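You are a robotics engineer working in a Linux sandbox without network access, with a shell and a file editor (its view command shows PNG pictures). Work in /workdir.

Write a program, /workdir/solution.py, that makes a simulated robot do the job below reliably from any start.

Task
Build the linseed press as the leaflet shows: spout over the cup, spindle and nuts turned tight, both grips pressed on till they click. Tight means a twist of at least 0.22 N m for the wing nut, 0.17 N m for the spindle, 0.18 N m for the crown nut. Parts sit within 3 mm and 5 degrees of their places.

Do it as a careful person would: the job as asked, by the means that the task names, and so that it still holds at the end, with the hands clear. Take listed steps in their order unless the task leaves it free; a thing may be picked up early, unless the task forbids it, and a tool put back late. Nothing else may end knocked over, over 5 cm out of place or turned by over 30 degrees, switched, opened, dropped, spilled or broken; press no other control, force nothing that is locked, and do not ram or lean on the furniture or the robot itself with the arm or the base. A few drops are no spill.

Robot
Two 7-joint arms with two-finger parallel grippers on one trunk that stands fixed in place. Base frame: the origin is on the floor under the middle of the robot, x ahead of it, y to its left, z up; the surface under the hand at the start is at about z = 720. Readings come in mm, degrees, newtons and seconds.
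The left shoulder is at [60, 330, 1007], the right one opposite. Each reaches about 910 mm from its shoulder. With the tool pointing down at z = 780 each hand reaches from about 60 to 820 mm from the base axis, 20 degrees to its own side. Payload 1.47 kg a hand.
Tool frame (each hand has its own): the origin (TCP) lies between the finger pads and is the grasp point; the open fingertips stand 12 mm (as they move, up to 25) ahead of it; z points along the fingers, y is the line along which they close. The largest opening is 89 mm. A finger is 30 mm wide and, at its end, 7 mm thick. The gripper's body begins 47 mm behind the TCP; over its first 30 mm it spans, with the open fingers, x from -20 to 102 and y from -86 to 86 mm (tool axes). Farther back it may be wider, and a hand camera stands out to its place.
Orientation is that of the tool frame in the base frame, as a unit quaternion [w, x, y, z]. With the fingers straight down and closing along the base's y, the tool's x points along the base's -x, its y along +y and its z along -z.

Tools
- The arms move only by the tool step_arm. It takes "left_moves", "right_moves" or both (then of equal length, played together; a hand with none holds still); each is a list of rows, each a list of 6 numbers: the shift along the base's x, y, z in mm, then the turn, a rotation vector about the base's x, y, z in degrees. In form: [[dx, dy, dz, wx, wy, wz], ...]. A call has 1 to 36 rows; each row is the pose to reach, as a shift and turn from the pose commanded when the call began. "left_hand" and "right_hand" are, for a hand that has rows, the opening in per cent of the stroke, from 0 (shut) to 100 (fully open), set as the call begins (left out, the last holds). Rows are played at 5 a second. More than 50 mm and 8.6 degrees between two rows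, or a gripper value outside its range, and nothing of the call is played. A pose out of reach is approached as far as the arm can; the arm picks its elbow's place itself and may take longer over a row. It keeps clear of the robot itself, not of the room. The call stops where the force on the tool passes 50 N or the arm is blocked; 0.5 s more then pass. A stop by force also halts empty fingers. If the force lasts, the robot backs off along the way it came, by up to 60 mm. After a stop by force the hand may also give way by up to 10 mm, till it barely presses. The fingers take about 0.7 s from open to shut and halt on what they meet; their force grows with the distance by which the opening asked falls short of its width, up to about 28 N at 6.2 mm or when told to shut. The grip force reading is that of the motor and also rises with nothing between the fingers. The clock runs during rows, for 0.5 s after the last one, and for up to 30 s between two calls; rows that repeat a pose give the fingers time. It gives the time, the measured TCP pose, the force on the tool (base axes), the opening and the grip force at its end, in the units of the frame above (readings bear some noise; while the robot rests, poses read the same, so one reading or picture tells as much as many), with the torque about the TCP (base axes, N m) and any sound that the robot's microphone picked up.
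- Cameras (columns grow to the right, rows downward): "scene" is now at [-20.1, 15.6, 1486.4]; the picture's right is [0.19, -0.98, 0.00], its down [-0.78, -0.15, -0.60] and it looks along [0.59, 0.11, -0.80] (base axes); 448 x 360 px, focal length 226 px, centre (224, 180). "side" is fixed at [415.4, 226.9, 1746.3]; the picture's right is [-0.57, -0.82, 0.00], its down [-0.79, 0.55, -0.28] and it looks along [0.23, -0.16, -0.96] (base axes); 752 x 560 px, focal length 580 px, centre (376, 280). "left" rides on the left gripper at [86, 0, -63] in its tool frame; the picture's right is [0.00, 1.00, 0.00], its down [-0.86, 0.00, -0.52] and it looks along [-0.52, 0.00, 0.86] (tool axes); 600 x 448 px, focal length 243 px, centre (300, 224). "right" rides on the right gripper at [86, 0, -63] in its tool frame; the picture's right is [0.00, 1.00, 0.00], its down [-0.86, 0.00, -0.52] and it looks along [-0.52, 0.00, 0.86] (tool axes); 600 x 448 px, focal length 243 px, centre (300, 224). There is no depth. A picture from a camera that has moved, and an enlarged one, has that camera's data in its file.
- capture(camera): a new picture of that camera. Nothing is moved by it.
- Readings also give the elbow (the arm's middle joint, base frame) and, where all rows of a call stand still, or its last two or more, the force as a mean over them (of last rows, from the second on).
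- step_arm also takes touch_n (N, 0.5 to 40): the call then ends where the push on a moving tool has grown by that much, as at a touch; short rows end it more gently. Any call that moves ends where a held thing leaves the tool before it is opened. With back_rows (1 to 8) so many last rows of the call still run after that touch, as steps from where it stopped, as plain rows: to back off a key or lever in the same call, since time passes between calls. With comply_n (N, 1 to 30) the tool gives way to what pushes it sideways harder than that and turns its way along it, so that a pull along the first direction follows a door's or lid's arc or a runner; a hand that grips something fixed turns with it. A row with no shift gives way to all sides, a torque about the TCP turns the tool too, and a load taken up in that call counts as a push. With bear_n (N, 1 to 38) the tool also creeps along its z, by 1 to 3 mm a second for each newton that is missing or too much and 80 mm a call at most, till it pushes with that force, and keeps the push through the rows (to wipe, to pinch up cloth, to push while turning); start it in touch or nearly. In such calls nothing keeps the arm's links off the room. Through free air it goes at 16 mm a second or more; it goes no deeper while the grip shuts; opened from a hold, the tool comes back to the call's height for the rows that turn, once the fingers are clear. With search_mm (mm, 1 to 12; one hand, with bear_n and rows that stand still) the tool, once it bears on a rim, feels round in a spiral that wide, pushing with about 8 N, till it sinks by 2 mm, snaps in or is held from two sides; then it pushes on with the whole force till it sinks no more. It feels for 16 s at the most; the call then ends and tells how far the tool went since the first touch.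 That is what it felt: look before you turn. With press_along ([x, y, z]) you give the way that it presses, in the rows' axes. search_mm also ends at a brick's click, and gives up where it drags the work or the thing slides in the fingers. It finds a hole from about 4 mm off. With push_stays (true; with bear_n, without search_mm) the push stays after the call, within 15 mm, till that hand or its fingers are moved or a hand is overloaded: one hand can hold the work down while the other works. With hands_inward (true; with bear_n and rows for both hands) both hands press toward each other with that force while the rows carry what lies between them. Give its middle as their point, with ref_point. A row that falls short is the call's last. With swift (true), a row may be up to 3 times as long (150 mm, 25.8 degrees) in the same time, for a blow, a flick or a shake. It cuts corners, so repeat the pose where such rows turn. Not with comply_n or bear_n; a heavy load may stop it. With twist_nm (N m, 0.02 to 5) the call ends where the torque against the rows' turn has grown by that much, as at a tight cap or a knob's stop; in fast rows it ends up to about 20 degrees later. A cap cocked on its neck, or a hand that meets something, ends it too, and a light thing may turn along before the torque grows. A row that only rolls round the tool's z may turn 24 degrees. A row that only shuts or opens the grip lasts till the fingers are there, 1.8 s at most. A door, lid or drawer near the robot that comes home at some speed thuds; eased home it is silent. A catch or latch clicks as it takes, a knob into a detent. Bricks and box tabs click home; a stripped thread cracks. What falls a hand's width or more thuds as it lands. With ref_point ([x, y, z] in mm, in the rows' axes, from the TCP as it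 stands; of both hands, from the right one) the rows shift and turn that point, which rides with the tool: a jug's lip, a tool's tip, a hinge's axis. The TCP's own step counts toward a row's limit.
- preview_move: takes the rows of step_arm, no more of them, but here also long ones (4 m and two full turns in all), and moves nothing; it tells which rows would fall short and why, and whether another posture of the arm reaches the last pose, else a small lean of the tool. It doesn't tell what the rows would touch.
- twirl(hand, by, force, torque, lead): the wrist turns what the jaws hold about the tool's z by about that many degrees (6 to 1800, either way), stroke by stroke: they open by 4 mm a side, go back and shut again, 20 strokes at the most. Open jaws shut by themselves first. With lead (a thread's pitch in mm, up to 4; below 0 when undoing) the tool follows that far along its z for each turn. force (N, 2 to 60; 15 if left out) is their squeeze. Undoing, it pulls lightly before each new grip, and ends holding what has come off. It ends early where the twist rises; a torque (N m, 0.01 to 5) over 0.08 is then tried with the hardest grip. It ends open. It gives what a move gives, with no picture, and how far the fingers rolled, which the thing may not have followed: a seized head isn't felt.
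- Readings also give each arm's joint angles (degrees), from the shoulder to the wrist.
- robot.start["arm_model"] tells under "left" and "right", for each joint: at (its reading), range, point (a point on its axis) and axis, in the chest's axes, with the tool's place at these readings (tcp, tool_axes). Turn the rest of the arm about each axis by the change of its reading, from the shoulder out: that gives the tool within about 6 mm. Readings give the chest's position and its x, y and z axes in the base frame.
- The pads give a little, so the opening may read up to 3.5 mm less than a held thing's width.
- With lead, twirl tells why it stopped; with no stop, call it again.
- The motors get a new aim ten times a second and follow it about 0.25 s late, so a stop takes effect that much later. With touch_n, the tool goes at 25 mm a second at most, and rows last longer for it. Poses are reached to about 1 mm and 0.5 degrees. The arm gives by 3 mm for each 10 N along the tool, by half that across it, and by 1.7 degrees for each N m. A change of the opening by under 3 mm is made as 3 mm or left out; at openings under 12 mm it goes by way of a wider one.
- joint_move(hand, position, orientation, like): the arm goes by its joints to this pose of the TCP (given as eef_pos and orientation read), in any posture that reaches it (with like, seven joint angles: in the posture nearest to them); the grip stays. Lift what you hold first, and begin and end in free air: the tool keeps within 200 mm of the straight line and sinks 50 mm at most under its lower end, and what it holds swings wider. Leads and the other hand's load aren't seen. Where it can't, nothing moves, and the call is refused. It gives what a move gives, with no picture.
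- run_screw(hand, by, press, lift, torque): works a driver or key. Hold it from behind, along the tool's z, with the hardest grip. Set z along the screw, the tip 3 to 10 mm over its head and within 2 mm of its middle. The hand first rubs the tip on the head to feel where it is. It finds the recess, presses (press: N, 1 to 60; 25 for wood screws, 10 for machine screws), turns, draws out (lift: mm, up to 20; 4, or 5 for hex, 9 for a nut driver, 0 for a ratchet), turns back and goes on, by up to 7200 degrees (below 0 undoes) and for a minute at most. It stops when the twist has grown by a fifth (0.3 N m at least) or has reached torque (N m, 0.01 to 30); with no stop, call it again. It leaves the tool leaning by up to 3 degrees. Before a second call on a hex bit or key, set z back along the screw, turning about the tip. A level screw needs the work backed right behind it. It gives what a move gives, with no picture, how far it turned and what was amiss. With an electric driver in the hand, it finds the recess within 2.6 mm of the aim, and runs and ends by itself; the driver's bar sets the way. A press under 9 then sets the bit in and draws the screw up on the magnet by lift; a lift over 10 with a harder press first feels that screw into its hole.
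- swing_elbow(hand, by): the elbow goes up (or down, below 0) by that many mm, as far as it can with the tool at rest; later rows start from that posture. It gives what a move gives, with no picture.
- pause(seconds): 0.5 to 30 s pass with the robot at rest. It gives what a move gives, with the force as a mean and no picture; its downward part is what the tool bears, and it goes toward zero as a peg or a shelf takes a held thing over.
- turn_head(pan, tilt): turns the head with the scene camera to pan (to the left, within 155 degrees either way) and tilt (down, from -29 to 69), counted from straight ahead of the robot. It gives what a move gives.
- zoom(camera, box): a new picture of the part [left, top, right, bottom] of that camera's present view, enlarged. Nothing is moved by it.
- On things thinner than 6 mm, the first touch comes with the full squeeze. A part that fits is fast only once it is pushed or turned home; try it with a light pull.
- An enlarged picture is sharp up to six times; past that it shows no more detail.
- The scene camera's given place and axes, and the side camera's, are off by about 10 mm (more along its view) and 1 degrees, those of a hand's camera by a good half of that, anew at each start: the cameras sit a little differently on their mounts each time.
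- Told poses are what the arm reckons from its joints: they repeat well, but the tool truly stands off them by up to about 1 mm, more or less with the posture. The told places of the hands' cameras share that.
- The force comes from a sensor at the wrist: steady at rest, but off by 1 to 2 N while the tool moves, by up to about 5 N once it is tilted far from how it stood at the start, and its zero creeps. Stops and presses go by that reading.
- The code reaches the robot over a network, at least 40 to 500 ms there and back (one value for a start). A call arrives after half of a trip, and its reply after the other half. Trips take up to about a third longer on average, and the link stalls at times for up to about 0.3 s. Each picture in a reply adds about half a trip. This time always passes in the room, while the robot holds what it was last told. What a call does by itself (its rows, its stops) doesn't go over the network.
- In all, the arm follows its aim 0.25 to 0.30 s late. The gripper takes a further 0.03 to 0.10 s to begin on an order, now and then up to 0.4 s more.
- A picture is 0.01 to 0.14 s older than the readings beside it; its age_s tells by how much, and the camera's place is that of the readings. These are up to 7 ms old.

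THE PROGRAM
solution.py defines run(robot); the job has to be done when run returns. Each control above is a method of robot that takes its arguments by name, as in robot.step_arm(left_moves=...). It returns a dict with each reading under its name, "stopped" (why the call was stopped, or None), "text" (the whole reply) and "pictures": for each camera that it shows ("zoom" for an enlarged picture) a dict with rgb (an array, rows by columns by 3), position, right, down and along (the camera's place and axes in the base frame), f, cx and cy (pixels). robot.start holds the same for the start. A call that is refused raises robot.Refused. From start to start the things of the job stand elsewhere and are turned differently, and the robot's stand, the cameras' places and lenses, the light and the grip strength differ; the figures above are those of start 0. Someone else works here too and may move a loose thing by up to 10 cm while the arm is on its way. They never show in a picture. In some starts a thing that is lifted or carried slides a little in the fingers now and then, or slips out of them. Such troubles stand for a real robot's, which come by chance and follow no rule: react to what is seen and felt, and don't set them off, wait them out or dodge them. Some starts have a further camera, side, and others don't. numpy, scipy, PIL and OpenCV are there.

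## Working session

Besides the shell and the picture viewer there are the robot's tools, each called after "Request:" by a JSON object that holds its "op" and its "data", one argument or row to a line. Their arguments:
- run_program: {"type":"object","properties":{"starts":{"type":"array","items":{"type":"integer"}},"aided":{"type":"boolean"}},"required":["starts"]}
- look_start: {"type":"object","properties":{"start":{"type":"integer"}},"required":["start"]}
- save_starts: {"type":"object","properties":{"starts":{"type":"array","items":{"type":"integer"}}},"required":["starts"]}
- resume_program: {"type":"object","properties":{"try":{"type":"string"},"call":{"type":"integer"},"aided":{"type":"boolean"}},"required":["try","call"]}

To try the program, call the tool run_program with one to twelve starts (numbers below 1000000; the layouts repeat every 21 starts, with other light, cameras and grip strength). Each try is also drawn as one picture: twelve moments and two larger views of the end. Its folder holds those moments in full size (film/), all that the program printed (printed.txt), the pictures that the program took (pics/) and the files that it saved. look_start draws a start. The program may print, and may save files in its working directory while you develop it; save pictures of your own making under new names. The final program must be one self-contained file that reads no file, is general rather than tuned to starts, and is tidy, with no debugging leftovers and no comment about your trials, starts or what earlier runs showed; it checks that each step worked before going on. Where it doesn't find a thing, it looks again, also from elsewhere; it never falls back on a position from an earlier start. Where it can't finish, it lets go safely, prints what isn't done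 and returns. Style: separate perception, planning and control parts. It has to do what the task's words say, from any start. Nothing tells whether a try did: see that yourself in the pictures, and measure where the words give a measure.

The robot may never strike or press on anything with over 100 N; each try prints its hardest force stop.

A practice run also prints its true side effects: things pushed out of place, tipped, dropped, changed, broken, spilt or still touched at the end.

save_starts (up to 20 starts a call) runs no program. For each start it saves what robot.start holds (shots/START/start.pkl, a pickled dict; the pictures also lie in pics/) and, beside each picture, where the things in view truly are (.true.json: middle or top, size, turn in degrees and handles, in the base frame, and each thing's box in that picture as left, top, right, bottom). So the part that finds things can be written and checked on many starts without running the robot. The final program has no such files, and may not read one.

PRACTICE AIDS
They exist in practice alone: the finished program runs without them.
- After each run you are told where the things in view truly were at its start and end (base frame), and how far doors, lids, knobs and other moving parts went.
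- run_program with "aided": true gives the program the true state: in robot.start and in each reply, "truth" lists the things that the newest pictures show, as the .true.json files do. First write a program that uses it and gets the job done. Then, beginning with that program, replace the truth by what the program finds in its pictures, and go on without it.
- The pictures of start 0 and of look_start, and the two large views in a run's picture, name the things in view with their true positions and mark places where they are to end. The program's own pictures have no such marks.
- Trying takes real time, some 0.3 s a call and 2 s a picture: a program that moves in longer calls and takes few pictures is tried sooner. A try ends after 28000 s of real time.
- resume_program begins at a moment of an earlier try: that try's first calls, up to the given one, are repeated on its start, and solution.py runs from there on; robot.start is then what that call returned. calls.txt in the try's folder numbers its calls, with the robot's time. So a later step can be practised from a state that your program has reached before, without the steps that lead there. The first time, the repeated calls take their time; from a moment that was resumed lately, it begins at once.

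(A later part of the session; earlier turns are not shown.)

```bash
cd /workdir && cat src/k_hands.py
```

```text
# =============================================================================
# Control: looking, taking, carrying and setting down
# =============================================================================

SURVEY_SHIFTS = ((0, 0), (-50, 70), (-25, -45))


def station(x, y, z=TABLE + 450):
    """The tool pose from which the camera at that point looks down on the table, clear of the fingers."""
    axes = turn(z=180) @ DOWN @ turn(y=18)
    return frame(np.array([x, y, z]) - apply(axes, CAMERA_MOUNT[:3, 3]), axes)


def way_out(tool):
    """The steepest way up that keeps to the plane of the pads."""
    return unit(Z - tool[2, 1] * tool[:3, 1])


class Load:
    """A part between the fingers of an arm, and the plan for it."""

    def __init__(self, arm, thing, plan, in_hand):
        self.arm, self.thing, self.in_hand = arm, thing, in_hand
        self.grasp, self.target, self.opening = plan.grasp, plan.target, plan.release_opening
        self.tries = 0

    @property
    def pose(self):
        return self.arm.pose @ self.in_hand

    @property
    def blocker(self):
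        return self.thing.kind.shape, self.pose

    def tool_for(self, pose, period):
        """The tool pose that gives the part this pose, with as little turning as the period allows."""
        now = self.arm.aim @ self.in_hand
        if period:
            pose = min(alike(period, pose), key=lambda other: distance(other, now)[1])
        else:
            pose = frame(pose[:3, 3], rotation(swing(now[:3, 2], pose[:3, 2])) @ now[:3, :3])
        return pose @ inverse(self.in_hand)

    def aim_at(self, site, terrain):
        """Plans anew for the part as it is held now. Tells whether it can go to the site so."""
        self.grasp = Grasp(inverse(self.in_hand), self.grasp.width)
        (cost,), (self.target,), (self.opening,) = site.rate(self.arm.chain, [self.grasp], terrain, np.array([99.0]))
        return np.isfinite(cost)


class Hands:
    """Both arms at work on the scene. One of them works at a time."""

    def __init__(self, robot):
        self.link = Link(robot)
        self.arms = {side: Arm(self.link, side) for side in ("left", "right")}
        self.chains = {side: arm.chain for side, arm in self.arms.items()}
        self.arm = self.arms["left"]
        self.scene = Scene()
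        self.load = None
        self.surveys = 0

    def watch(self, stopped):
        """Raises where a move has lost its load, or should have been free and was stopped."""
        load = self.load
        if load and (load.arm.width < load.grasp.width - 6 or "left the tool" in self.link.readings["text"]):
            load.thing.pose, self.load = load.pose, None
            self.scene.lose(load.thing)
            raise Slip(f"the {load.thing.kind.name} slipped out of the fingers")
        if stopped:
            raise Trouble(stopped)

    def router(self, arm, opening=None):
        load = apply(self.load.in_hand, self.load.thing.kind.shape.surface[::5]) if self.load else np.zeros((0, 3))
        return Router(arm.chain, self.scene.terrain(), arm.width if self.load or not opening else opening, load)

    def come_over(self, arm, goal):
        """Goes to where the way on to the goal is straight."""
        router = self.router(arm)
        ends = router.route(arm.aim, goal)
        if ends:
            (first, _), (last, angles) = ends
            if distance(arm.aim, first)[0] > 3:
                self.watch(arm.move(first))
            return self.watch(arm.swing(last, angles))
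        first, last = router.top_of(arm.aim), router.top_of(goal)
        postures = router.detour(first, last)
        if postures is None:
            raise Trouble("there is no free way")
        self.watch(arm.move(first))
        for pose, angles in zip([*arm.chain.forward(postures)[0][:-1], last], postures):
            self.watch(arm.swing(pose, angles))

    def travel(self, arm, goal, openings=()):
        """Goes to a pose, with the first of the openings that the fingers have ample room for there, or the last."""
        terrain = self.scene.terrain()
        suited = [opening for opening in openings
                  if opening == openings[-1] or hand_clear(goal[None], (opening,), terrain, 1)[0]]
        if suited and suited[0] < arm.width - 3:
            self.watch(arm.move(self.router(arm).top_of(arm.aim)))
            arm.open_to(suited[0])
        with arm.trying(goal):
            self.come_over(arm, goal)
            self.watch(arm.move(goal, 25, settle=2))
        if suited and suited[0] > arm.width + 3:
            arm.open_to(suited[0])

    def park(self, arm):
        rest = station(400, 480 * np.sign(arm.chain.shoulder[1]))
        if distance(arm.aim, rest)[0] > 30:
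            self.come_over(arm, rest)

    def use(self, side):
        """The arm of that side, with the other one out of its way."""
        for arm in self.arms.values():
            if arm.side != side:
                self.park(arm)
        self.arm = self.arms[side]
        return self.arm

    def back_off(self):
        """Gets the working hand clear after a trouble: with its load if that comes along, else open."""
        arm, load = self.arm, self.load
        if load:
            points = apply(load.pose, load.thing.kind.shape.surface[::10])
            stopped = arm.rise(max(HOVER - self.scene.terrain().room(points, 1.5).min(), 0), 5, touch_n=15)
            self.watch(None)
            if not stopped or norm(arm.force) < 8:
                return
            load.thing.pose, self.load = load.pose, None
            self.scene.lose(load.thing)
        arm.open_to(min(arm.width + 14, STROKE))
        arm.rise(35, 10)

    def survey(self, **terms):
        """Looks the whole table over, each time from a little elsewhere, and takes stock. Gives sharp views."""
        sharp, whole, (ahead, aside) = [], [], SURVEY_SHIFTS[self.surveys % len(SURVEY_SHIFTS)]
        self.surveys += 1
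        for arm in self.arms.values():
            if self.scene.base:
                self.park(arm)
                arm.open_to(STROKE)
            else:
                arm.rise(max(TABLE + 360 - arm.pose[2, 3], 0))
        for x in (750, 440):
            for arm in self.arms.values():
                self.watch(arm.swing_to(station(x + ahead, (240 + aside) * np.sign(arm.chain.shoulder[1]))))
                if not self.scene.base and x == 750 and arm.eye.calibrate() < 0.55 and self.surveys < 3:
                    raise Trouble("the fingers are not clearly seen")
                sharp.append(arm.eye.wide())
                whole.append(arm.eye.whole())
        self.scene.take_stock(sharp, **terms)
        self.scene.unknown = np.minimum(self.scene.unknown, unknown_heights(whole, self.scene.things))
        return sharp

    def glance(self, spot, except_for):
        """Looks over the table round a spot, if a camera gets there, and takes stock. Gives sharp views."""
        views = []
        with contextlib.suppress(OutOfSight):
            views.append(self.look_from(np.append(spot[:2], TABLE), (380, 440)).wide())
            self.scene.take_stock(views, except_for)
        return views

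    def look_from(self, spot, ranges, other_than=None, subject=None):
        """Brings a camera to where it sees a spot freely, from another side than a view did. Gives that eye."""
        poses, ways = viewpoints(spot, ranges)
        cameras = poses[:, :3, 3] + poses[:, :3, :3] @ CAMERA_MOUNT[:3, 3]
        costs = 0.04 * arccos(-ways[:, 2]) + 0.008 * np.linalg.norm(cameras - spot, axis=1)
        if other_than:
            costs += 0.3 * np.maximum(40 - arccos(ways @ unit(spot - other_than.eye)), 0)
        options = []
        for arm in [self.load.arm] if self.load else self.arms.values():
            lengths = np.linalg.norm(poses[:, :3, 3] - arm.aim[:3, 3], axis=1)
            totals = costs + self.router(arm, STROKE).rate(poses) + 0.003 * lengths
            options += [(totals[k], k, arm.side) for k in np.argsort(totals)[:40] if np.isfinite(totals[k])]
        if not options:
            raise OutOfSight("no camera gets a view of that spot")
        patch = spot + [(0, 0, 8), (12, 0, 8), (-12, 0, 8), (0, 12, 8), (0, -12, 8)]
        near = [(shape, inverse(pose)) for shape, pose in self.scene.blockers(subject)
                if norm((pose[:3, 3] - spot)[:2]) < 200]

        def cost(option):
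            hidden = [shape.hides(apply(back, patch), apply(back, cameras[option[1]])) for shape, back in near]
            return option[0] + 6 * np.any([np.zeros(len(patch)), *hidden], axis=0).mean()

        _, k, side = min(options, key=cost)
        arm = self.use(side)
        self.travel(arm, poses[k], () if self.load else (STROKE,))
        return arm.eye

    def two_views(self, spot, radius, subject=None):
        """Close views of all within the radius of a spot, from two sides."""
        views = []
        for _ in range(2):
            eye = self.look_from(spot, (170 + radius, 250 + radius), views[0] if views else None, subject)
            views.append(eye.close_up(spot[None], radius, self.scene.blockers(subject)))
        return views

    def examine(self, kind, spot, guesses=(), subject=None):
        """The part of that kind that lies in whatever way on the surface at a spot, or None."""
        try:
            views = self.two_views(spot + 8 * Z, kind.shape.radius + 25, subject)
        except OutOfSight:
            return None
        fit = identify(views, kind, spot, guesses)
        return fit and Thing(kind, fit.pose, fit.score, views)

    def search(self, lost):
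        """Seeks a part: round where it was, then all over the table. Gives it, unless taking stock has found it."""
        scene, kind, doubtful = self.scene, lost.kind, []
        count, earlier = scene.missing().get(kind, 0), len(lost.dead_ends)
        for look in (functools.partial(self.glance, lost.middle), self.survey):
            views = look(except_for=kind)
            if scene.missing().get(kind, 0) < max(count, 1):
                return None
            fresh = [spot for spot in scene.hints(views, lost)
                     if all(norm(spot - other) > 15 for other in lost.dead_ends[earlier:])]
            for spot in fresh[:3]:
                lost.dead_ends.append(spot)
                thing = self.examine(kind, spot)
                if thing and thing.convincing:
                    return thing
                if thing and not scene.is_cluttered(thing.middle):
                    doubtful.append(thing)
        if not doubtful:
            raise Trouble(f"the {kind.name} is nowhere to be seen")
        return max(doubtful, key=lambda thing: thing.score)

    def seek(self, lost):
        """Looks for a lost part where it last rested, if it left the hand near there, and then elsewhere."""
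        points = apply(lost.rested, lost.kind.shape.surface)
        spot = np.append(apply(lost.rested, lost.kind.shape.middle)[:2], points[:, 2].min())
        if norm((lost.middle - spot)[:2]) < 40:
            thing = self.examine(lost.kind, spot, [lost.rested])
            if thing and thing.convincing:
                return thing
        return self.search(lost)

    def find_press(self):
        """Seeks the base round where it was."""
        scene, base = self.scene, self.scene.base
        eye = self.look_from(base.pose[:3, 3] + 20 * Z, (420, 480), subject=base)
        held = [self.load.blocker] if self.load else []
        poses = [turned_about(base.pose, base.middle, angle * Z) for angle in range(-48, 49, 4)]
        fit = locate(eye.whole(held), BASE.shape, poses, 130, (4, 4, 0.7, 0, 0, 3), keep=6)
        elsewhere = fit.evidence > 10 and max(distance(fit.pose, base.pose)) > 7
        if elsewhere:
            scene.move_base(fit.pose)
        if not scene.look_at_press(eye, held, trust=1 if elsewhere else 0.5):
            raise Trouble("the base is nowhere to be seen")

    def plan(self, thing, target):
        terrain = self.scene.terrain(thing)
        return plan_transfer(thing.kind, picking_site(thing, terrain), target, terrain, self.chains)

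    def staging_plan(self, thing, without=(), righting=False):
        """A way to lay a part where it is easier to take, were some other things not there."""
        terrain = self.scene.terrain(thing, *without)
        site = staging_site(thing, terrain, righting)
        return plan_transfer(thing.kind, picking_site(thing, terrain), site, terrain, self.chains)

    def grip(self, arm, goal, plan, kind):
        """Comes down over a part, in the plane of the pads, and shuts the fingers on it."""
        self.watch(arm.move(moved(goal, 40 * way_out(goal)), 15, opening=plan.pick_opening))
        if arm.move(goal, 5, settle=1, touch_n=5) and arm.pose[2, 3] > goal[2, 3] + 1.5:
            raise Trouble(f"the fingers met something beside the {kind.name}")
        held = arm.pinch(plan.grasp.width) if kind.soft else arm.shut_on(plan.grasp.width)
        if not held:
            raise Trouble(f"the {kind.name} is not properly between the fingers")

    def take(self, thing, plan):
        """Looks at the thing from over it, grips it as planned and lifts it."""
        scene, grasp, before = self.scene, plan.grasp, thing.pose
        arm, rise = self.use(plan.side), picking_site(thing, scene.terrain(thing)).rise
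        self.travel(arm, shift(z=rise) @ plan.source @ grasp.pose, (STROKE, plan.pick_opening))
        if not scene.look_at(arm.eye, thing):
            scene.lose(thing)
            raise Trouble(f"the {thing.kind.name} is not where it was")
        if max(distance(before, thing.pose)) > 9:
            raise Trouble(f"the {thing.kind.name} has moved")
        source = thing.pose @ inverse(before) @ plan.source
        scene.lose(thing)
        with arm.trying(source @ grasp.pose):
            self.grip(arm, source @ grasp.pose, plan, thing.kind)
        scene.lost.remove(thing)
        thing.score = 1.0
        in_hand = inverse(arm.pose) @ source
        self.load = Load(arm, thing, plan, moved(in_hand, (inverse(grasp.pose) - in_hand)[1, 3] * Y))
        self.watch(arm.rise(rise, 10))

    def carry_over(self, pose):
        """Carries the load, low over the table as far as may be, to where it can come straight down to a pose."""
        arm, goal = self.arm, pose @ inverse(self.load.in_hand)
        foot = self.router(arm).foot(arm.aim, goal)
        if foot is not None:
            with arm.trying(foot):
                self.come_over(arm, foot)
        with arm.trying(goal):
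            self.come_over(arm, goal)

    def look_in_hand(self, least=0.46):
        """Follows the load as it slides in the fingers, where the fit has at least that score."""
        load, arm = self.load, self.arm
        view = arm.eye.close_up(apply(load.pose, load.thing.kind.shape.surface[::20]), 8, self.scene.blockers())
        fit = sight_in_hand(view, load.thing.kind, arm.pose, load.in_hand)
        if fit.score > least and (fit.sure or fit.points > 250):
            load.in_hand = inverse(arm.pose) @ fit.pose

    def let_go(self, rise):
        load, self.load = self.load, None
        self.arm.open_to(load.opening)
        self.arm.move(moved(self.arm.aim, rise * way_out(self.arm.aim)), 15, settle=1)

    def set_down(self):
        """Sets the load on the table as planned."""
        load, arm = self.load, self.arm
        thing, pose = load.thing, load.target
        self.travel(arm, shift(z=25) @ pose @ inverse(load.in_hand))
        self.look_in_hand()
        goal = load.tool_for(pose, thing.kind.period)
        self.watch(arm.move(shift(z=10) @ goal, 10))
        arm.move(shift(z=-3) @ goal, 1.5, touch_n=3)
        self.watch(None)
        self.let_go(45)
        thing.rest_at(thing.kind.settled(pose))
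        thing.studies, thing.shifts = (), thing.shifts + 1
        self.scene.add(thing)

    def put_aside(self):
        """Frees the hand of its load: onto a bare spot, or else back to where it lay."""
        load, terrain = self.load, self.scene.terrain()
        if not load.aim_at(staging_site(load.thing, terrain), terrain):
            load.target, load.opening = load.thing.rested, load.grasp.opening(RELEASE_GAPS[-1])
        self.set_down()

    def move_aside(self, thing, righting=False):
        """Lays a part where it is easier to take. Tells whether there is a way to."""
        plan = self.staging_plan(thing, righting=righting)
        if plan:
            self.take(thing, plan)
            self.set_down()
        return bool(plan)

    def haul(self, thing, plan):
        """Draws a thing over the table as planned. Where it ends has to be seen anew."""
        scene, arm, middle = self.scene, self.use(plan.side), thing.middle
        rise = max(40, thing.points[:, 2].max() - plan.pose[2, 3] + 35)
        self.travel(arm, shift(z=rise) @ plan.pose, (plan.opening,))
        if thing is not scene.base and not scene.look_at(arm.eye, thing):
            return
        goal = moved(plan.pose, (thing.middle - middle) * (1, 1, 0))
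        arm.move(shift(z=8) @ goal, 5, touch_n=5)
        arm.move(goal, 1.5, settle=1, touch_n=5)
        if arm.pose[2, 3] < goal[2, 3] + 4 and not plan.opening:
            arm.move(moved(arm.aim, plan.way), 5, settle=1, touch_n=12)
        elif arm.pose[2, 3] < goal[2, 3] + 4:
            if arm.shut_slowly():
                arm.move(moved(arm.aim, plan.way + Z), 5, settle=1)
            arm.open_to(min(arm.width + 14, plan.opening))
        thing.rest_at(moved(thing.pose, (arm.pose - goal)[:3, 3] * (1, 1, 0)))
        arm.chain.shunned.append(goal)
        arm.rise(rise, 10)

    def draw_near(self, thing):
        """Drags or rakes a part that no hand can lift as it lies. Tells whether there is a way to."""
        plan = drag(thing, self.scene.terrain, self.chains)
        if not (plan and plan.way.any()):
            plan = rake(thing, self.scene.terrain, self.chains) or plan
        if plan:
            self.haul(thing, plan)
            self.scene.lose(thing)
            found = self.seek(thing)
            self.scene.lost.remove(thing)
            if found:
                self.scene.add(found)
        return bool(plan)
```

```bash
cd /workdir && cat src/g_grasps.py && cat src/e_eyes.py
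```

```text
# =============================================================================
# Planning: grasps that suit a part both where it lies and where it is to go
# =============================================================================

TILTS = (0, 10, 20, 30, 45, 60, 75, 90, 98, 105, 120, 135, 150, 165, 180)  # of the fingers against the part's axis
PICK_GAPS = (8.0, 3.5)  # mm between each finger and the part on the way in
RELEASE_GAPS = (6.0, 3.0)
LEAN_COST = 0.07  # per degree that the tool leans
SIGHT_LINE = np.linspace(CAMERA_MOUNT[:3, 3], (40, 0, -20), 12, dtype=np.float32)  # from the camera towards the pads


class Grasp:
    """A tool pose in a part's frame. overhang leads from where the pads press to the part's middle."""

    def __init__(self, pose, width, cost=0.0, overhang=np.zeros(3)):
        self.pose, self.width, self.cost, self.overhang = pose, width, cost, overhang

    def opening(self, gap):
        return min(self.width + 2 * gap, STROKE)


def fits_in_hand(points, width):
    """Whether a part with these points in the tool frame touches the pads only."""
    x, y, z = np.abs(points[:, 0]), np.abs(points[:, 1]), points[:, 2]
    on_fingers = (x < 18) & (z < fingertip(width) + 1) & (y > width / 2 + 0.3)
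    on_palm = (x < 105) & (y < 55) & (z < -42)
    return not np.any(on_fingers | on_palm)


@functools.cache
def grasps(kind, hold, tilt):
    """The ways to close the pads on a hold with the fingers tilted that far from pointing down its axis."""
    flip = turn(y=180 * (tilt > 90))
    tilt = min(tilt, 180 - tilt)
    tip, (bottom, top) = fingertip(hold.width), sorted(flip[2, 2] * np.array(hold.span))
    line = np.column_stack([np.zeros((40, 2)), np.linspace(bottom, top, 40)])
    points = thinned(kind.shape.surface, 2.5)
    found = []
    for signed in {tilt, -tilt}:
        axes = turn(y=signed) @ DOWN
        ends = apply(axes, [(x, 0, z) for x in (-TIP_X, TIP_X) for z in (tip - TIP_RADIUS, tip - 36)])
        ahead = -np.sign(signed) or 1
        beyonds = (9, 12, 15.8, 22, 3.7 + 23.2 * np.cos(np.radians(tilt))) if tilt else (15.8,)
        for lowest, beyond in itertools.product(np.arange(bottom - 7, top - 2.9, 2), beyonds):
            sideways = ahead * (beyond - TIP_RADIUS - (ahead * ends[:, 0]).max())
            pose = moved(axes, (sideways, 0, lowest + TIP_RADIUS - ends[:, 2].min()))
            x, _, z = apply(inverse(pose), line).T
            on_pad = (np.abs(x) < PAD_HALF - 1.5) & (z < tip - PAD_SETBACK) & (z > tip - PAD_LENGTH)
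            length = on_pad.mean() * (top - bottom)
            if length < min(3.5, 0.5 * (top - bottom)):
                continue
            depth = tip - z[on_pad].min()
            cost = (hold.cost + 4 * (1 - min(length / min(top - bottom, 18), 1)) + 0.08 * abs(x[on_pad].mean())
                    + 0.5 * max(min(12, top - bottom + 3) - depth, 0) + 0.02 * depth)
            for angle in hold.turns if kind.period else (0,):
                place = hold.place @ turn(z=angle) @ shift(y=hold.wall) @ flip
                grasp = Grasp(place @ pose, hold.width, cost, kind.shape.middle - apply(place, line[on_pad].mean(0)))
                if fits_in_hand(apply(inverse(grasp.pose), points), hold.width):
                    found.append(grasp)
    return found


def alike(period, pose):
    """All poses in which a part with that period is the same as in this one."""
    return [pose @ turn(z=angle) for angle in range(0, 360, period or 15)]


class Site:
    """One end of a transfer: the poses that the part may have there, and the rise from which the hand comes down.

    steepest limits the lean of the tool, and slant the sine of the angle by which the closing line is off level.
    short is how far over its pose the part may be let go.
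    """

    def __init__(self, poses, rise, gaps, costs=0.0, steepest=76.0, slant=0.55, short=0.0):
        self.poses, self.rise, self.gaps = np.array(poses), rise, gaps
        self.steepest, self.slant, self.short = steepest, slant, short
        self.costs = np.broadcast_to(costs, len(self.poses))

    def rate(self, chain, candidates, terrain, budgets):
        """For each grasp: its least cost here, the part's pose for that, and how far the fingers may open."""
        tools = self.poses[None] @ np.array([grasp.pose for grasp in candidates])[:, None]
        tools[..., 2, 3] += self.short
        leans = arccos(-tools[..., 2, 2])
        slants = np.abs(tools[..., 2, 1])
        overhangs = np.einsum("pab,gb->gpa", self.poses[:, :2, :3], np.array([grasp.overhang for grasp in candidates]))
        costs = self.costs + LEAN_COST * leans + 25 * slants + 0.07 * np.linalg.norm(overhangs, axis=2)
        costs[(leans > self.steepest) | (slants > self.slant) | (costs > budgets[:, None])] = np.inf
        width, (wide, narrow) = candidates[0].width, map(candidates[0].opening, self.gaps)

        def add(rating):
            left = costs < budgets[:, None]
            costs[~left] = np.inf
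            if left.any():
                costs[left] += rating(tools[left])

        def reach(poses):
            angles, strain = chain.solve(poses)
            return np.where(chain.links_clear(angles, terrain), strain / 2, np.inf)

        def crowding(poses):
            rating = np.where(hand_clear(poses, (width, narrow), terrain), 2.5, np.inf)
            rating[rating == 2.5] -= 1.5 * hand_clear(poses[rating == 2.5], (width, narrow), terrain, 1)
            rating[rating == 1.0] -= hand_clear(poses[rating == 1.0], (width, wide), terrain, 1)
            return rating

        finger = FINGER_CLOUD[::9] + np.float32([0, width / 2, fingertip(width)])
        add(lambda poses: np.where(terrain.clear(poses, finger, FINGER_MARGINS[0]), 0, np.inf))
        add(reach)
        add(lambda poses: reach(shift(z=self.rise) @ poses))
        add(crowding)
        add(lambda poses: np.where(terrain.clear(poses, SIGHT_LINE, 8), 0, 2))
        rows, best = np.arange(len(candidates)), costs.argmin(1)
        roomy = np.isfinite(costs[rows, best])
        roomy[roomy] = hand_clear(tools[rows, best][roomy], (width, wide), terrain)
        return costs[rows, best], self.poses[best], np.where(roomy, wide, narrow)


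Transfer = collections.namedtuple("Transfer", "cost side grasp source pick_opening target release_opening")


def plan_transfer(kind, source, target, terrain, chains, budget=60.0, handles=()):
    """The cheapest way for one hand to take the part from one site to the other, or None."""
    best, holds = None, [*kind.holds, *handles]
    leans = {hold: [np.unique(np.round([lean(pose @ hold.place) for pose in site.poses[::5]]))
                    for site in (source, target)] for hold in holds}

    def least_cost(tilt, hold):
        off = [np.abs(tilt - angles).min() for angles in leans[hold]]
        return hold.cost + LEAN_COST * sum(off) if off[0] <= source.steepest and off[1] <= target.steepest else np.inf

    for tilt, hold, side in sorted(itertools.product(TILTS, holds, chains), key=lambda way: least_cost(*way[:2])):
        if least_cost(tilt, hold) >= budget:
            break
        candidates = grasps(kind, hold, tilt)
        costs = np.array([grasp.cost for grasp in candidates])
        ends = []
        for site in (source, target):
            keep = np.flatnonzero(costs < budget)
            candidates, costs, ends = [candidates[k] for k in keep], costs[keep], [values[keep] for values in ends]
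            if candidates:
                more, *end = site.rate(chains[side], candidates, terrain, budget - costs)
                costs, ends = costs + more, ends + end
        if candidates and costs.min() < budget:
            k = costs.argmin()
            budget = costs[k]
            best = Transfer(budget, side, candidates[k], *(values[k] for values in ends))
    return best


def picking_site(thing, terrain):
    """Where a part lies, and how far it has to rise to come clear of a peg or rod that it may be on."""
    kind, points = thing.kind, thing.points[::10]
    poses = alike(kind.period, thing.pose)
    if kind.two_ended and lean(thing.pose) > 30:
        poses += alike(kind.period, thing.pose @ shift(z=kind.shape.high[2]) @ turn(x=180))
    return Site(poses, max(55.0, 30 - terrain.room(points, 1.5).min()), PICK_GAPS)


def staging_site(thing, terrain, righting=False):
    """Bare spots in easy reach of both hands, with poses that lean no more than the part does, or (righting) less."""
    kind = thing.kind
    bare = cv2.distanceTransform((terrain.coarse < TABLE + 1).astype(np.uint8), cv2.DIST_L2, 5) * COARSE
    spots = np.mgrid[340:640:15, -300:301:15].reshape(2, -1).T.astype(float)
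    room = bare[terrain.cells(spots, COARSE)] - kind.shape.radius
    away = np.linalg.norm(spots - thing.middle[:2], axis=1)
    costs = (0.08 * np.maximum(70 - room, 0) + 0.012 * np.linalg.norm((spots - (480, 0)) * (1, 0.7), axis=1)
             + 0.004 * away + np.where((room < 12) | (away < 60), np.inf, 0))
    rests = [rest for rest in kind.staged if rest < lean(thing.pose) + (-15 if righting else 20)] or kind.staged[:1]
    poses, pose_costs = [], []
    for _ in range(4):
        best = costs.argmin()
        for rest in rests:
            for angle in range(0, 360 if rest else kind.period or 1, 30):
                pose = kind.resting(*spots[best], angle, rest)
                variants = alike(kind.period, pose)
                poses += variants
                pose_costs += [costs[best] + 0.15 * rest + 3 * pose[0, 2] * (rest > 45)] * len(variants)
        costs[np.linalg.norm(spots - spots[best], axis=1) < 90] = np.inf
    return Site(poses, 30, RELEASE_GAPS, np.array(pose_costs), slant=0.66)


def fingertips_at(point, opening, angles, leans=(0,)):
    """Tool poses that bring the lowest part of the fingertips to a point."""
    poses = []
    for tilt, angle in itertools.product(leans, angles):
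        axes = turn(z=angle) @ turn(y=tilt) @ DOWN
        corner = apply(axes, (-TIP_X * np.sign(tilt), 0, fingertip(opening) - TIP_RADIUS))
        poses.append(moved(axes, point + TIP_RADIUS * Z - corner))
    return np.array(poses)


def best_reach(poses, costs, opening, terrain, chains, ways=((0, 0, 40),)):
    """The side and the index of the cheapest pose that a hand can take, and can go on from by each of the ways.

    None if there is no such pose.
    """
    options = []
    for side, chain in chains.items():
        totals = np.zeros(len(poses)) + (costs[side] if isinstance(costs, dict) else costs)
        for way in ((0, 0, 0), *ways):
            left = np.isfinite(totals)
            if left.any():
                ends = poses[left]
                ends[:, :3, 3] += np.broadcast_to(way, (len(poses), 3))[left]
                angles, strain = chain.solve(ends)
                clear = np.isfinite(strain) & chain.links_clear(angles, terrain)
                clear[clear] = hand_clear(ends[clear], (opening,), terrain)
                totals[left] += np.where(clear, strain, np.inf)
        options.append((totals.min(), side, int(totals.argmin())))
    return min(options)[1:] if np.isfinite(min(options)[0]) else None


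# The hand comes down to pose at that opening, shuts, and goes by way over the table.
Haul = collections.namedtuple("Haul", "side pose opening way")
HAUL_ASIDES = (0, -25, 25, -50, 50)  # by how much the way may miss the shoulder


def free_run(thing, direction, terrain, longest=110):
    """The way that a thing can slide in a direction with some room all round it."""
    points = thing.points[::10] + 14 * Z
    free = [terrain.room(points + length * direction, 12).min() > 0 for length in range(20, longest + 1, 10)]
    return 10 * (free + [False]).index(False) * direction


def drag(thing, terrain, chains):
    """A haul in which the fingers shut on a part and draw it nearer. Shutting turns a long part that lies askew."""
    kind, whole, others = thing.kind, terrain(), terrain(thing)
    lies_long = kind.period == 180 or 60 < lean(thing.pose) < 120
    for skew in (0, 12, -12, 24, -24, 36, -36, 48, -48) if lies_long else (0,):
        turned = Thing(kind, turned_about(thing.pose, thing.middle, skew * Z))
        site = picking_site(turned, others)
        plan = (others.room(turned.points[::10] + 4 * Z, BODY_MARGINS[0] / 2).min() > 0
                and plan_transfer(kind, site, site, others, chains, handles=kind.handles))
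        if not plan:
            continue
        pose, chain = plan.source @ plan.grasp.pose, {plan.side: chains[plan.side]}
        lever = norm((apply(pose, 12 * Z) - thing.middle)[:2])
        opening = plan.pick_opening if not skew else STROKE if hand_clear(pose[None], (STROKE,), whole)[0] else 65
        if lever * np.radians(abs(skew)) > 13 or (skew and not hand_clear(pose[None], (opening,), whole)[0]):
            continue
        outward = bearing(thing.middle - chains[plan.side].shoulder)
        run = min((free_run(turned, -heading(outward + aside), others) for aside in HAUL_ASIDES),
                  key=lambda run: run @ heading(outward))
        for way in (run, run / 2, np.zeros(3)):
            stops = way / 2, way, way + 40 * Z
            if (skew or way.any()) and best_reach(pose[None], 0, plan.release_opening, others, chain, stops):
                return Haul(plan.side, pose, opening, way)
    return None


def rake(thing, terrain, chains):
    """A haul in which the shut fingertips hook behind an edge of a part and draw it nearer."""
    whole, others, (fingers, body) = terrain(), terrain(thing), hand_clouds(0)
    alone = Terrain(np.full(others.coarse.shape, TABLE + 1, np.float32), [thing.points])
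    reach = np.arange(-thing.kind.shape.radius - 10, thing.kind.shape.radius + 10, 4)
    spots = np.array([(*thing.middle[:2] + offset, TABLE) for offset in itertools.product(reach, reach)])
    spots = spots[alone.room(spots + 16 * Z, 14) < 0]
    poses, ways, costs = [], [], []
    for chain, aside in itertools.product(chains.values(), HAUL_ASIDES):
        outward = bearing(thing.middle - chain.shoulder) + aside
        run = free_run(thing, -heading(outward), others)
        for tip in fingertips_at(np.zeros(3), 0, (outward + 180,), (0, 15, 30, 45, 55, 64)) if run.any() else ():
            points = spots[:, None] + apply(tip, fingers)
            offsets = [np.zeros(3), *(9 * unit(run) + wide * heading(outward + 90) for wide in (-9, 0, 9))]
            here, *back = (-alone.room(points + offset, FINGER_MARGINS[0]).min(1) for offset in offsets)
            for spot, height, steps in zip(spots, here + 0.2, np.transpose(back - here)):
                for way in (run, run / 2) if steps[1] > 4 else ():
                    poses.append(moved(tip, spot + height * Z))
                    ways.append(way)
                    lever = abs(np.cross(spot - thing.middle, unit(way))[2])
                    costs.append(0.1 * (lever + height - norm(way)) - np.clip(steps.min(), 0, 9) + 0.04 * abs(aside))
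    if not poses:
        return None
    poses, ways = np.array(poses), np.array(ways)
    costs = np.where(whole.clear(poses, body, BODY_MARGINS[0]), costs, np.inf)
    found = best_reach(poses, costs, 0, others, chains, ((0, 0, 40), ways / 3, ways * 2 / 3, ways))
    return Haul(found[0], poses[found[1]], 0, ways[found[1]]) if found else None


# =============================================================================
# Perception: the hand cameras, and the map of what stands on the table
# =============================================================================

MAP_LOW, MAP_HIGH = np.array([120.0, -840.0]), np.array([1200.0, 840.0])
FINE, COARSE = 1.5, 6.0  # mm, the cells of the height maps
FRONT_EDGE = 246.0  # nearer the robot than this there is at most the table's rim
TALLEST = 330.0  # mm over the table, taken for what no picture shows the top of


class Eye:
    """The camera on one hand."""

    def __init__(self, robot, arm):
        self.robot, self.arm = robot, arm
        self.mount = CAMERA_MOUNT
        self.lens = View(robot.start["pictures"][arm.side], CAMERA_MOUNT)

    def enlarged(self, box):
        return self.robot.zoom(camera=self.arm.side, box=[int(v) for v in box])["pictures"]["zoom"]

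    def box_round(self, points):
        """The box in the whole picture that shows these points of the tool frame best."""
        pixels = np.clip(self.lens.project(points, self.mount), 0, self.lens.size)
        size = self.lens.size * np.clip((np.ptp(pixels, axis=0) / self.lens.size).max(), 1 / 6, 1)
        low = np.clip((pixels.min(0) + pixels.max(0) - size) / 2, 0, self.lens.size - size)
        return [*low, *(low + size)]

    def share_in_view(self, points):
        self.lens.camera = self.arm.pose @ self.mount
        return self.lens.shows(points).mean()

    def view(self, picture, blockers):
        tool = self.arm.pose
        return View(picture, tool @ self.mount, [(finger_shape(self.arm.width), tool), *blockers])

    def whole(self, blockers=()):
        return self.view(self.robot.capture(camera=self.arm.side)["pictures"][self.arm.side], blockers)

    def wide(self, blockers=()):
        """A sharp view of the part of the picture that lies ahead of the fingers."""
        tiles = [[self.enlarged((u, v, u + 200, v + 149)) for u in (100, 300)] for v in (10, 159)]
        return self.view(stitched(tiles), blockers)

    def close_up(self, points, margin, blockers=()):
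        """An enlarged view of some points and of all within the margin round them."""
        local = apply(inverse(self.arm.pose), points)
        around = np.vstack([local + margin * way for axis in self.mount[:3, :2].T for way in (axis, -axis)])
        return self.view(self.enlarged(self.box_round(around)), blockers)

    def calibrate(self):
        """Finds how the camera sits on the hand from pictures of the fingers. Tells how well they fit."""
        slack = (4, 4, 4, 1, 1, 1)
        self.mount = CAMERA_MOUNT
        self.arm.open_to(11)
        shots = [(View(self.enlarged((170, 215, 430, 409)), CAMERA_MOUNT), finger_shape(self.arm.width))]
        depths = [frame(depth * CAMERA_MOUNT[:3, 2]) for depth in range(-9, 10, 3)]
        rough = locate(*shots[0], depths, 18, slack, CAMERA_MOUNT, keep=4).pose
        self.mount = inverse(rough) @ CAMERA_MOUNT
        for width, sides in ((11, (0,)), (49, (-1, 1)), (STROKE, (-1, 1))):
            self.arm.open_to(width)
            for side in sides:
                tip = np.array([0, side * width / 2, fingertip(width)])
                box = self.box_round(tip + list(itertools.product((-22, 22), (-22, 22), (-34, 8))))
                shots.append((View(self.enlarged(box), CAMERA_MOUNT), finger_shape(self.arm.width)))

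        def hand(values):
            return moved(turned_about(rough, np.zeros(3), values[3:]), values[:3])

        values, score, _ = adjust(lambda values: [(view, CAMERA_MOUNT, shape, hand(values)) for view, shape in shots],
                                  slack, (10, 7, 5, 3, 2, 1.5, 1))
        self.mount = inverse(hand(values)) @ CAMERA_MOUNT
        return score


def unknown_heights(views, things):
    """A coarse height map of whatever hides the table in all views and is none of the things."""
    free = []
    for view in views:
        labels = colours(view)
        _, patches, facts, _ = cv2.connectedComponentsWithStats((labels <= COLOURS.index("edge")).astype(np.uint8))
        seen = (patches > 0) & (facts[patches, cv2.CC_STAT_AREA] > 0.004 * labels.size)
        free.append(seen.astype(np.uint8))
        for thing in things:
            pixels = cv2.findNonZero(silhouette(view, thing.kind.shape, thing.pose, 4).astype(np.uint8))
            if pixels is not None:
                cv2.fillConvexPoly(free[-1], cv2.convexHull(pixels), 1)

    def carved(height):
        return np.any([from_above(view, seen, TABLE + height, MAP_LOW + COARSE / 2, MAP_HIGH + COARSE / 2, COARSE) == 1
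                       for view, seen in zip(views, free)], axis=0)

    solid = cv2.morphologyEx((~carved(0)).astype(np.uint8), cv2.MORPH_OPEN, np.ones((2, 2))) > 0
    solid[:int((FRONT_EDGE - MAP_LOW[0]) / COARSE)] = False
    heights = np.full(solid.shape, TABLE, np.float32)
    for height in np.arange(10, TALLEST + 1, 10):
        heights[solid] = TABLE + height
        solid &= ~carved(height)
    return heights


class Terrain:
    """How high things stand over each spot of the table."""

    def __init__(self, unknown, clouds):
        ratio = round(COARSE / FINE)
        self.fine = np.repeat(np.repeat(unknown, ratio, 0), ratio, 1)
        for points in clouds:
            np.maximum.at(self.fine, self.cells(points, FINE), points[:, 2].astype(np.float32))
        self.coarse = self.fine.reshape(len(unknown), ratio, -1, ratio).max(axis=(1, 3))
        self.padded = {}

    @staticmethod
    def cells(points, cell):
        last = np.round((MAP_HIGH - MAP_LOW) / cell).astype(int) - 1
        return tuple(np.clip(((points[..., k] - MAP_LOW[k]) / cell).astype(int), 0, last[k]) for k in (0, 1))

    def room(self, points, margin):
        """How far each point could sink before a ball of that radius round it meets something."""
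        cell, heights = (FINE, self.fine) if margin < 9 else (COARSE, self.coarse)
        if margin not in self.padded:
            self.padded[margin] = np.max([cv2.dilate(heights, disc(2 * round(margin * across / cell) + 1)) + margin * up
                                          for across, up in ((1, 0.5), (0.8, 0.85), (0.45, 1))], axis=0)
        return points[..., 2] - self.padded[margin][self.cells(points, cell)]

    def clear(self, poses, points, margin):
        """For each pose, whether all these points of its frame keep the margin."""
        poses = np.asarray(poses, np.float32)
        answers = [self.room(points @ some[:, :3, :3].transpose(0, 2, 1) + some[:, None, :3, 3], margin).min(1) > 0
                   for some in np.split(poses, range(400, len(poses), 400))]
        return np.concatenate(answers)
```

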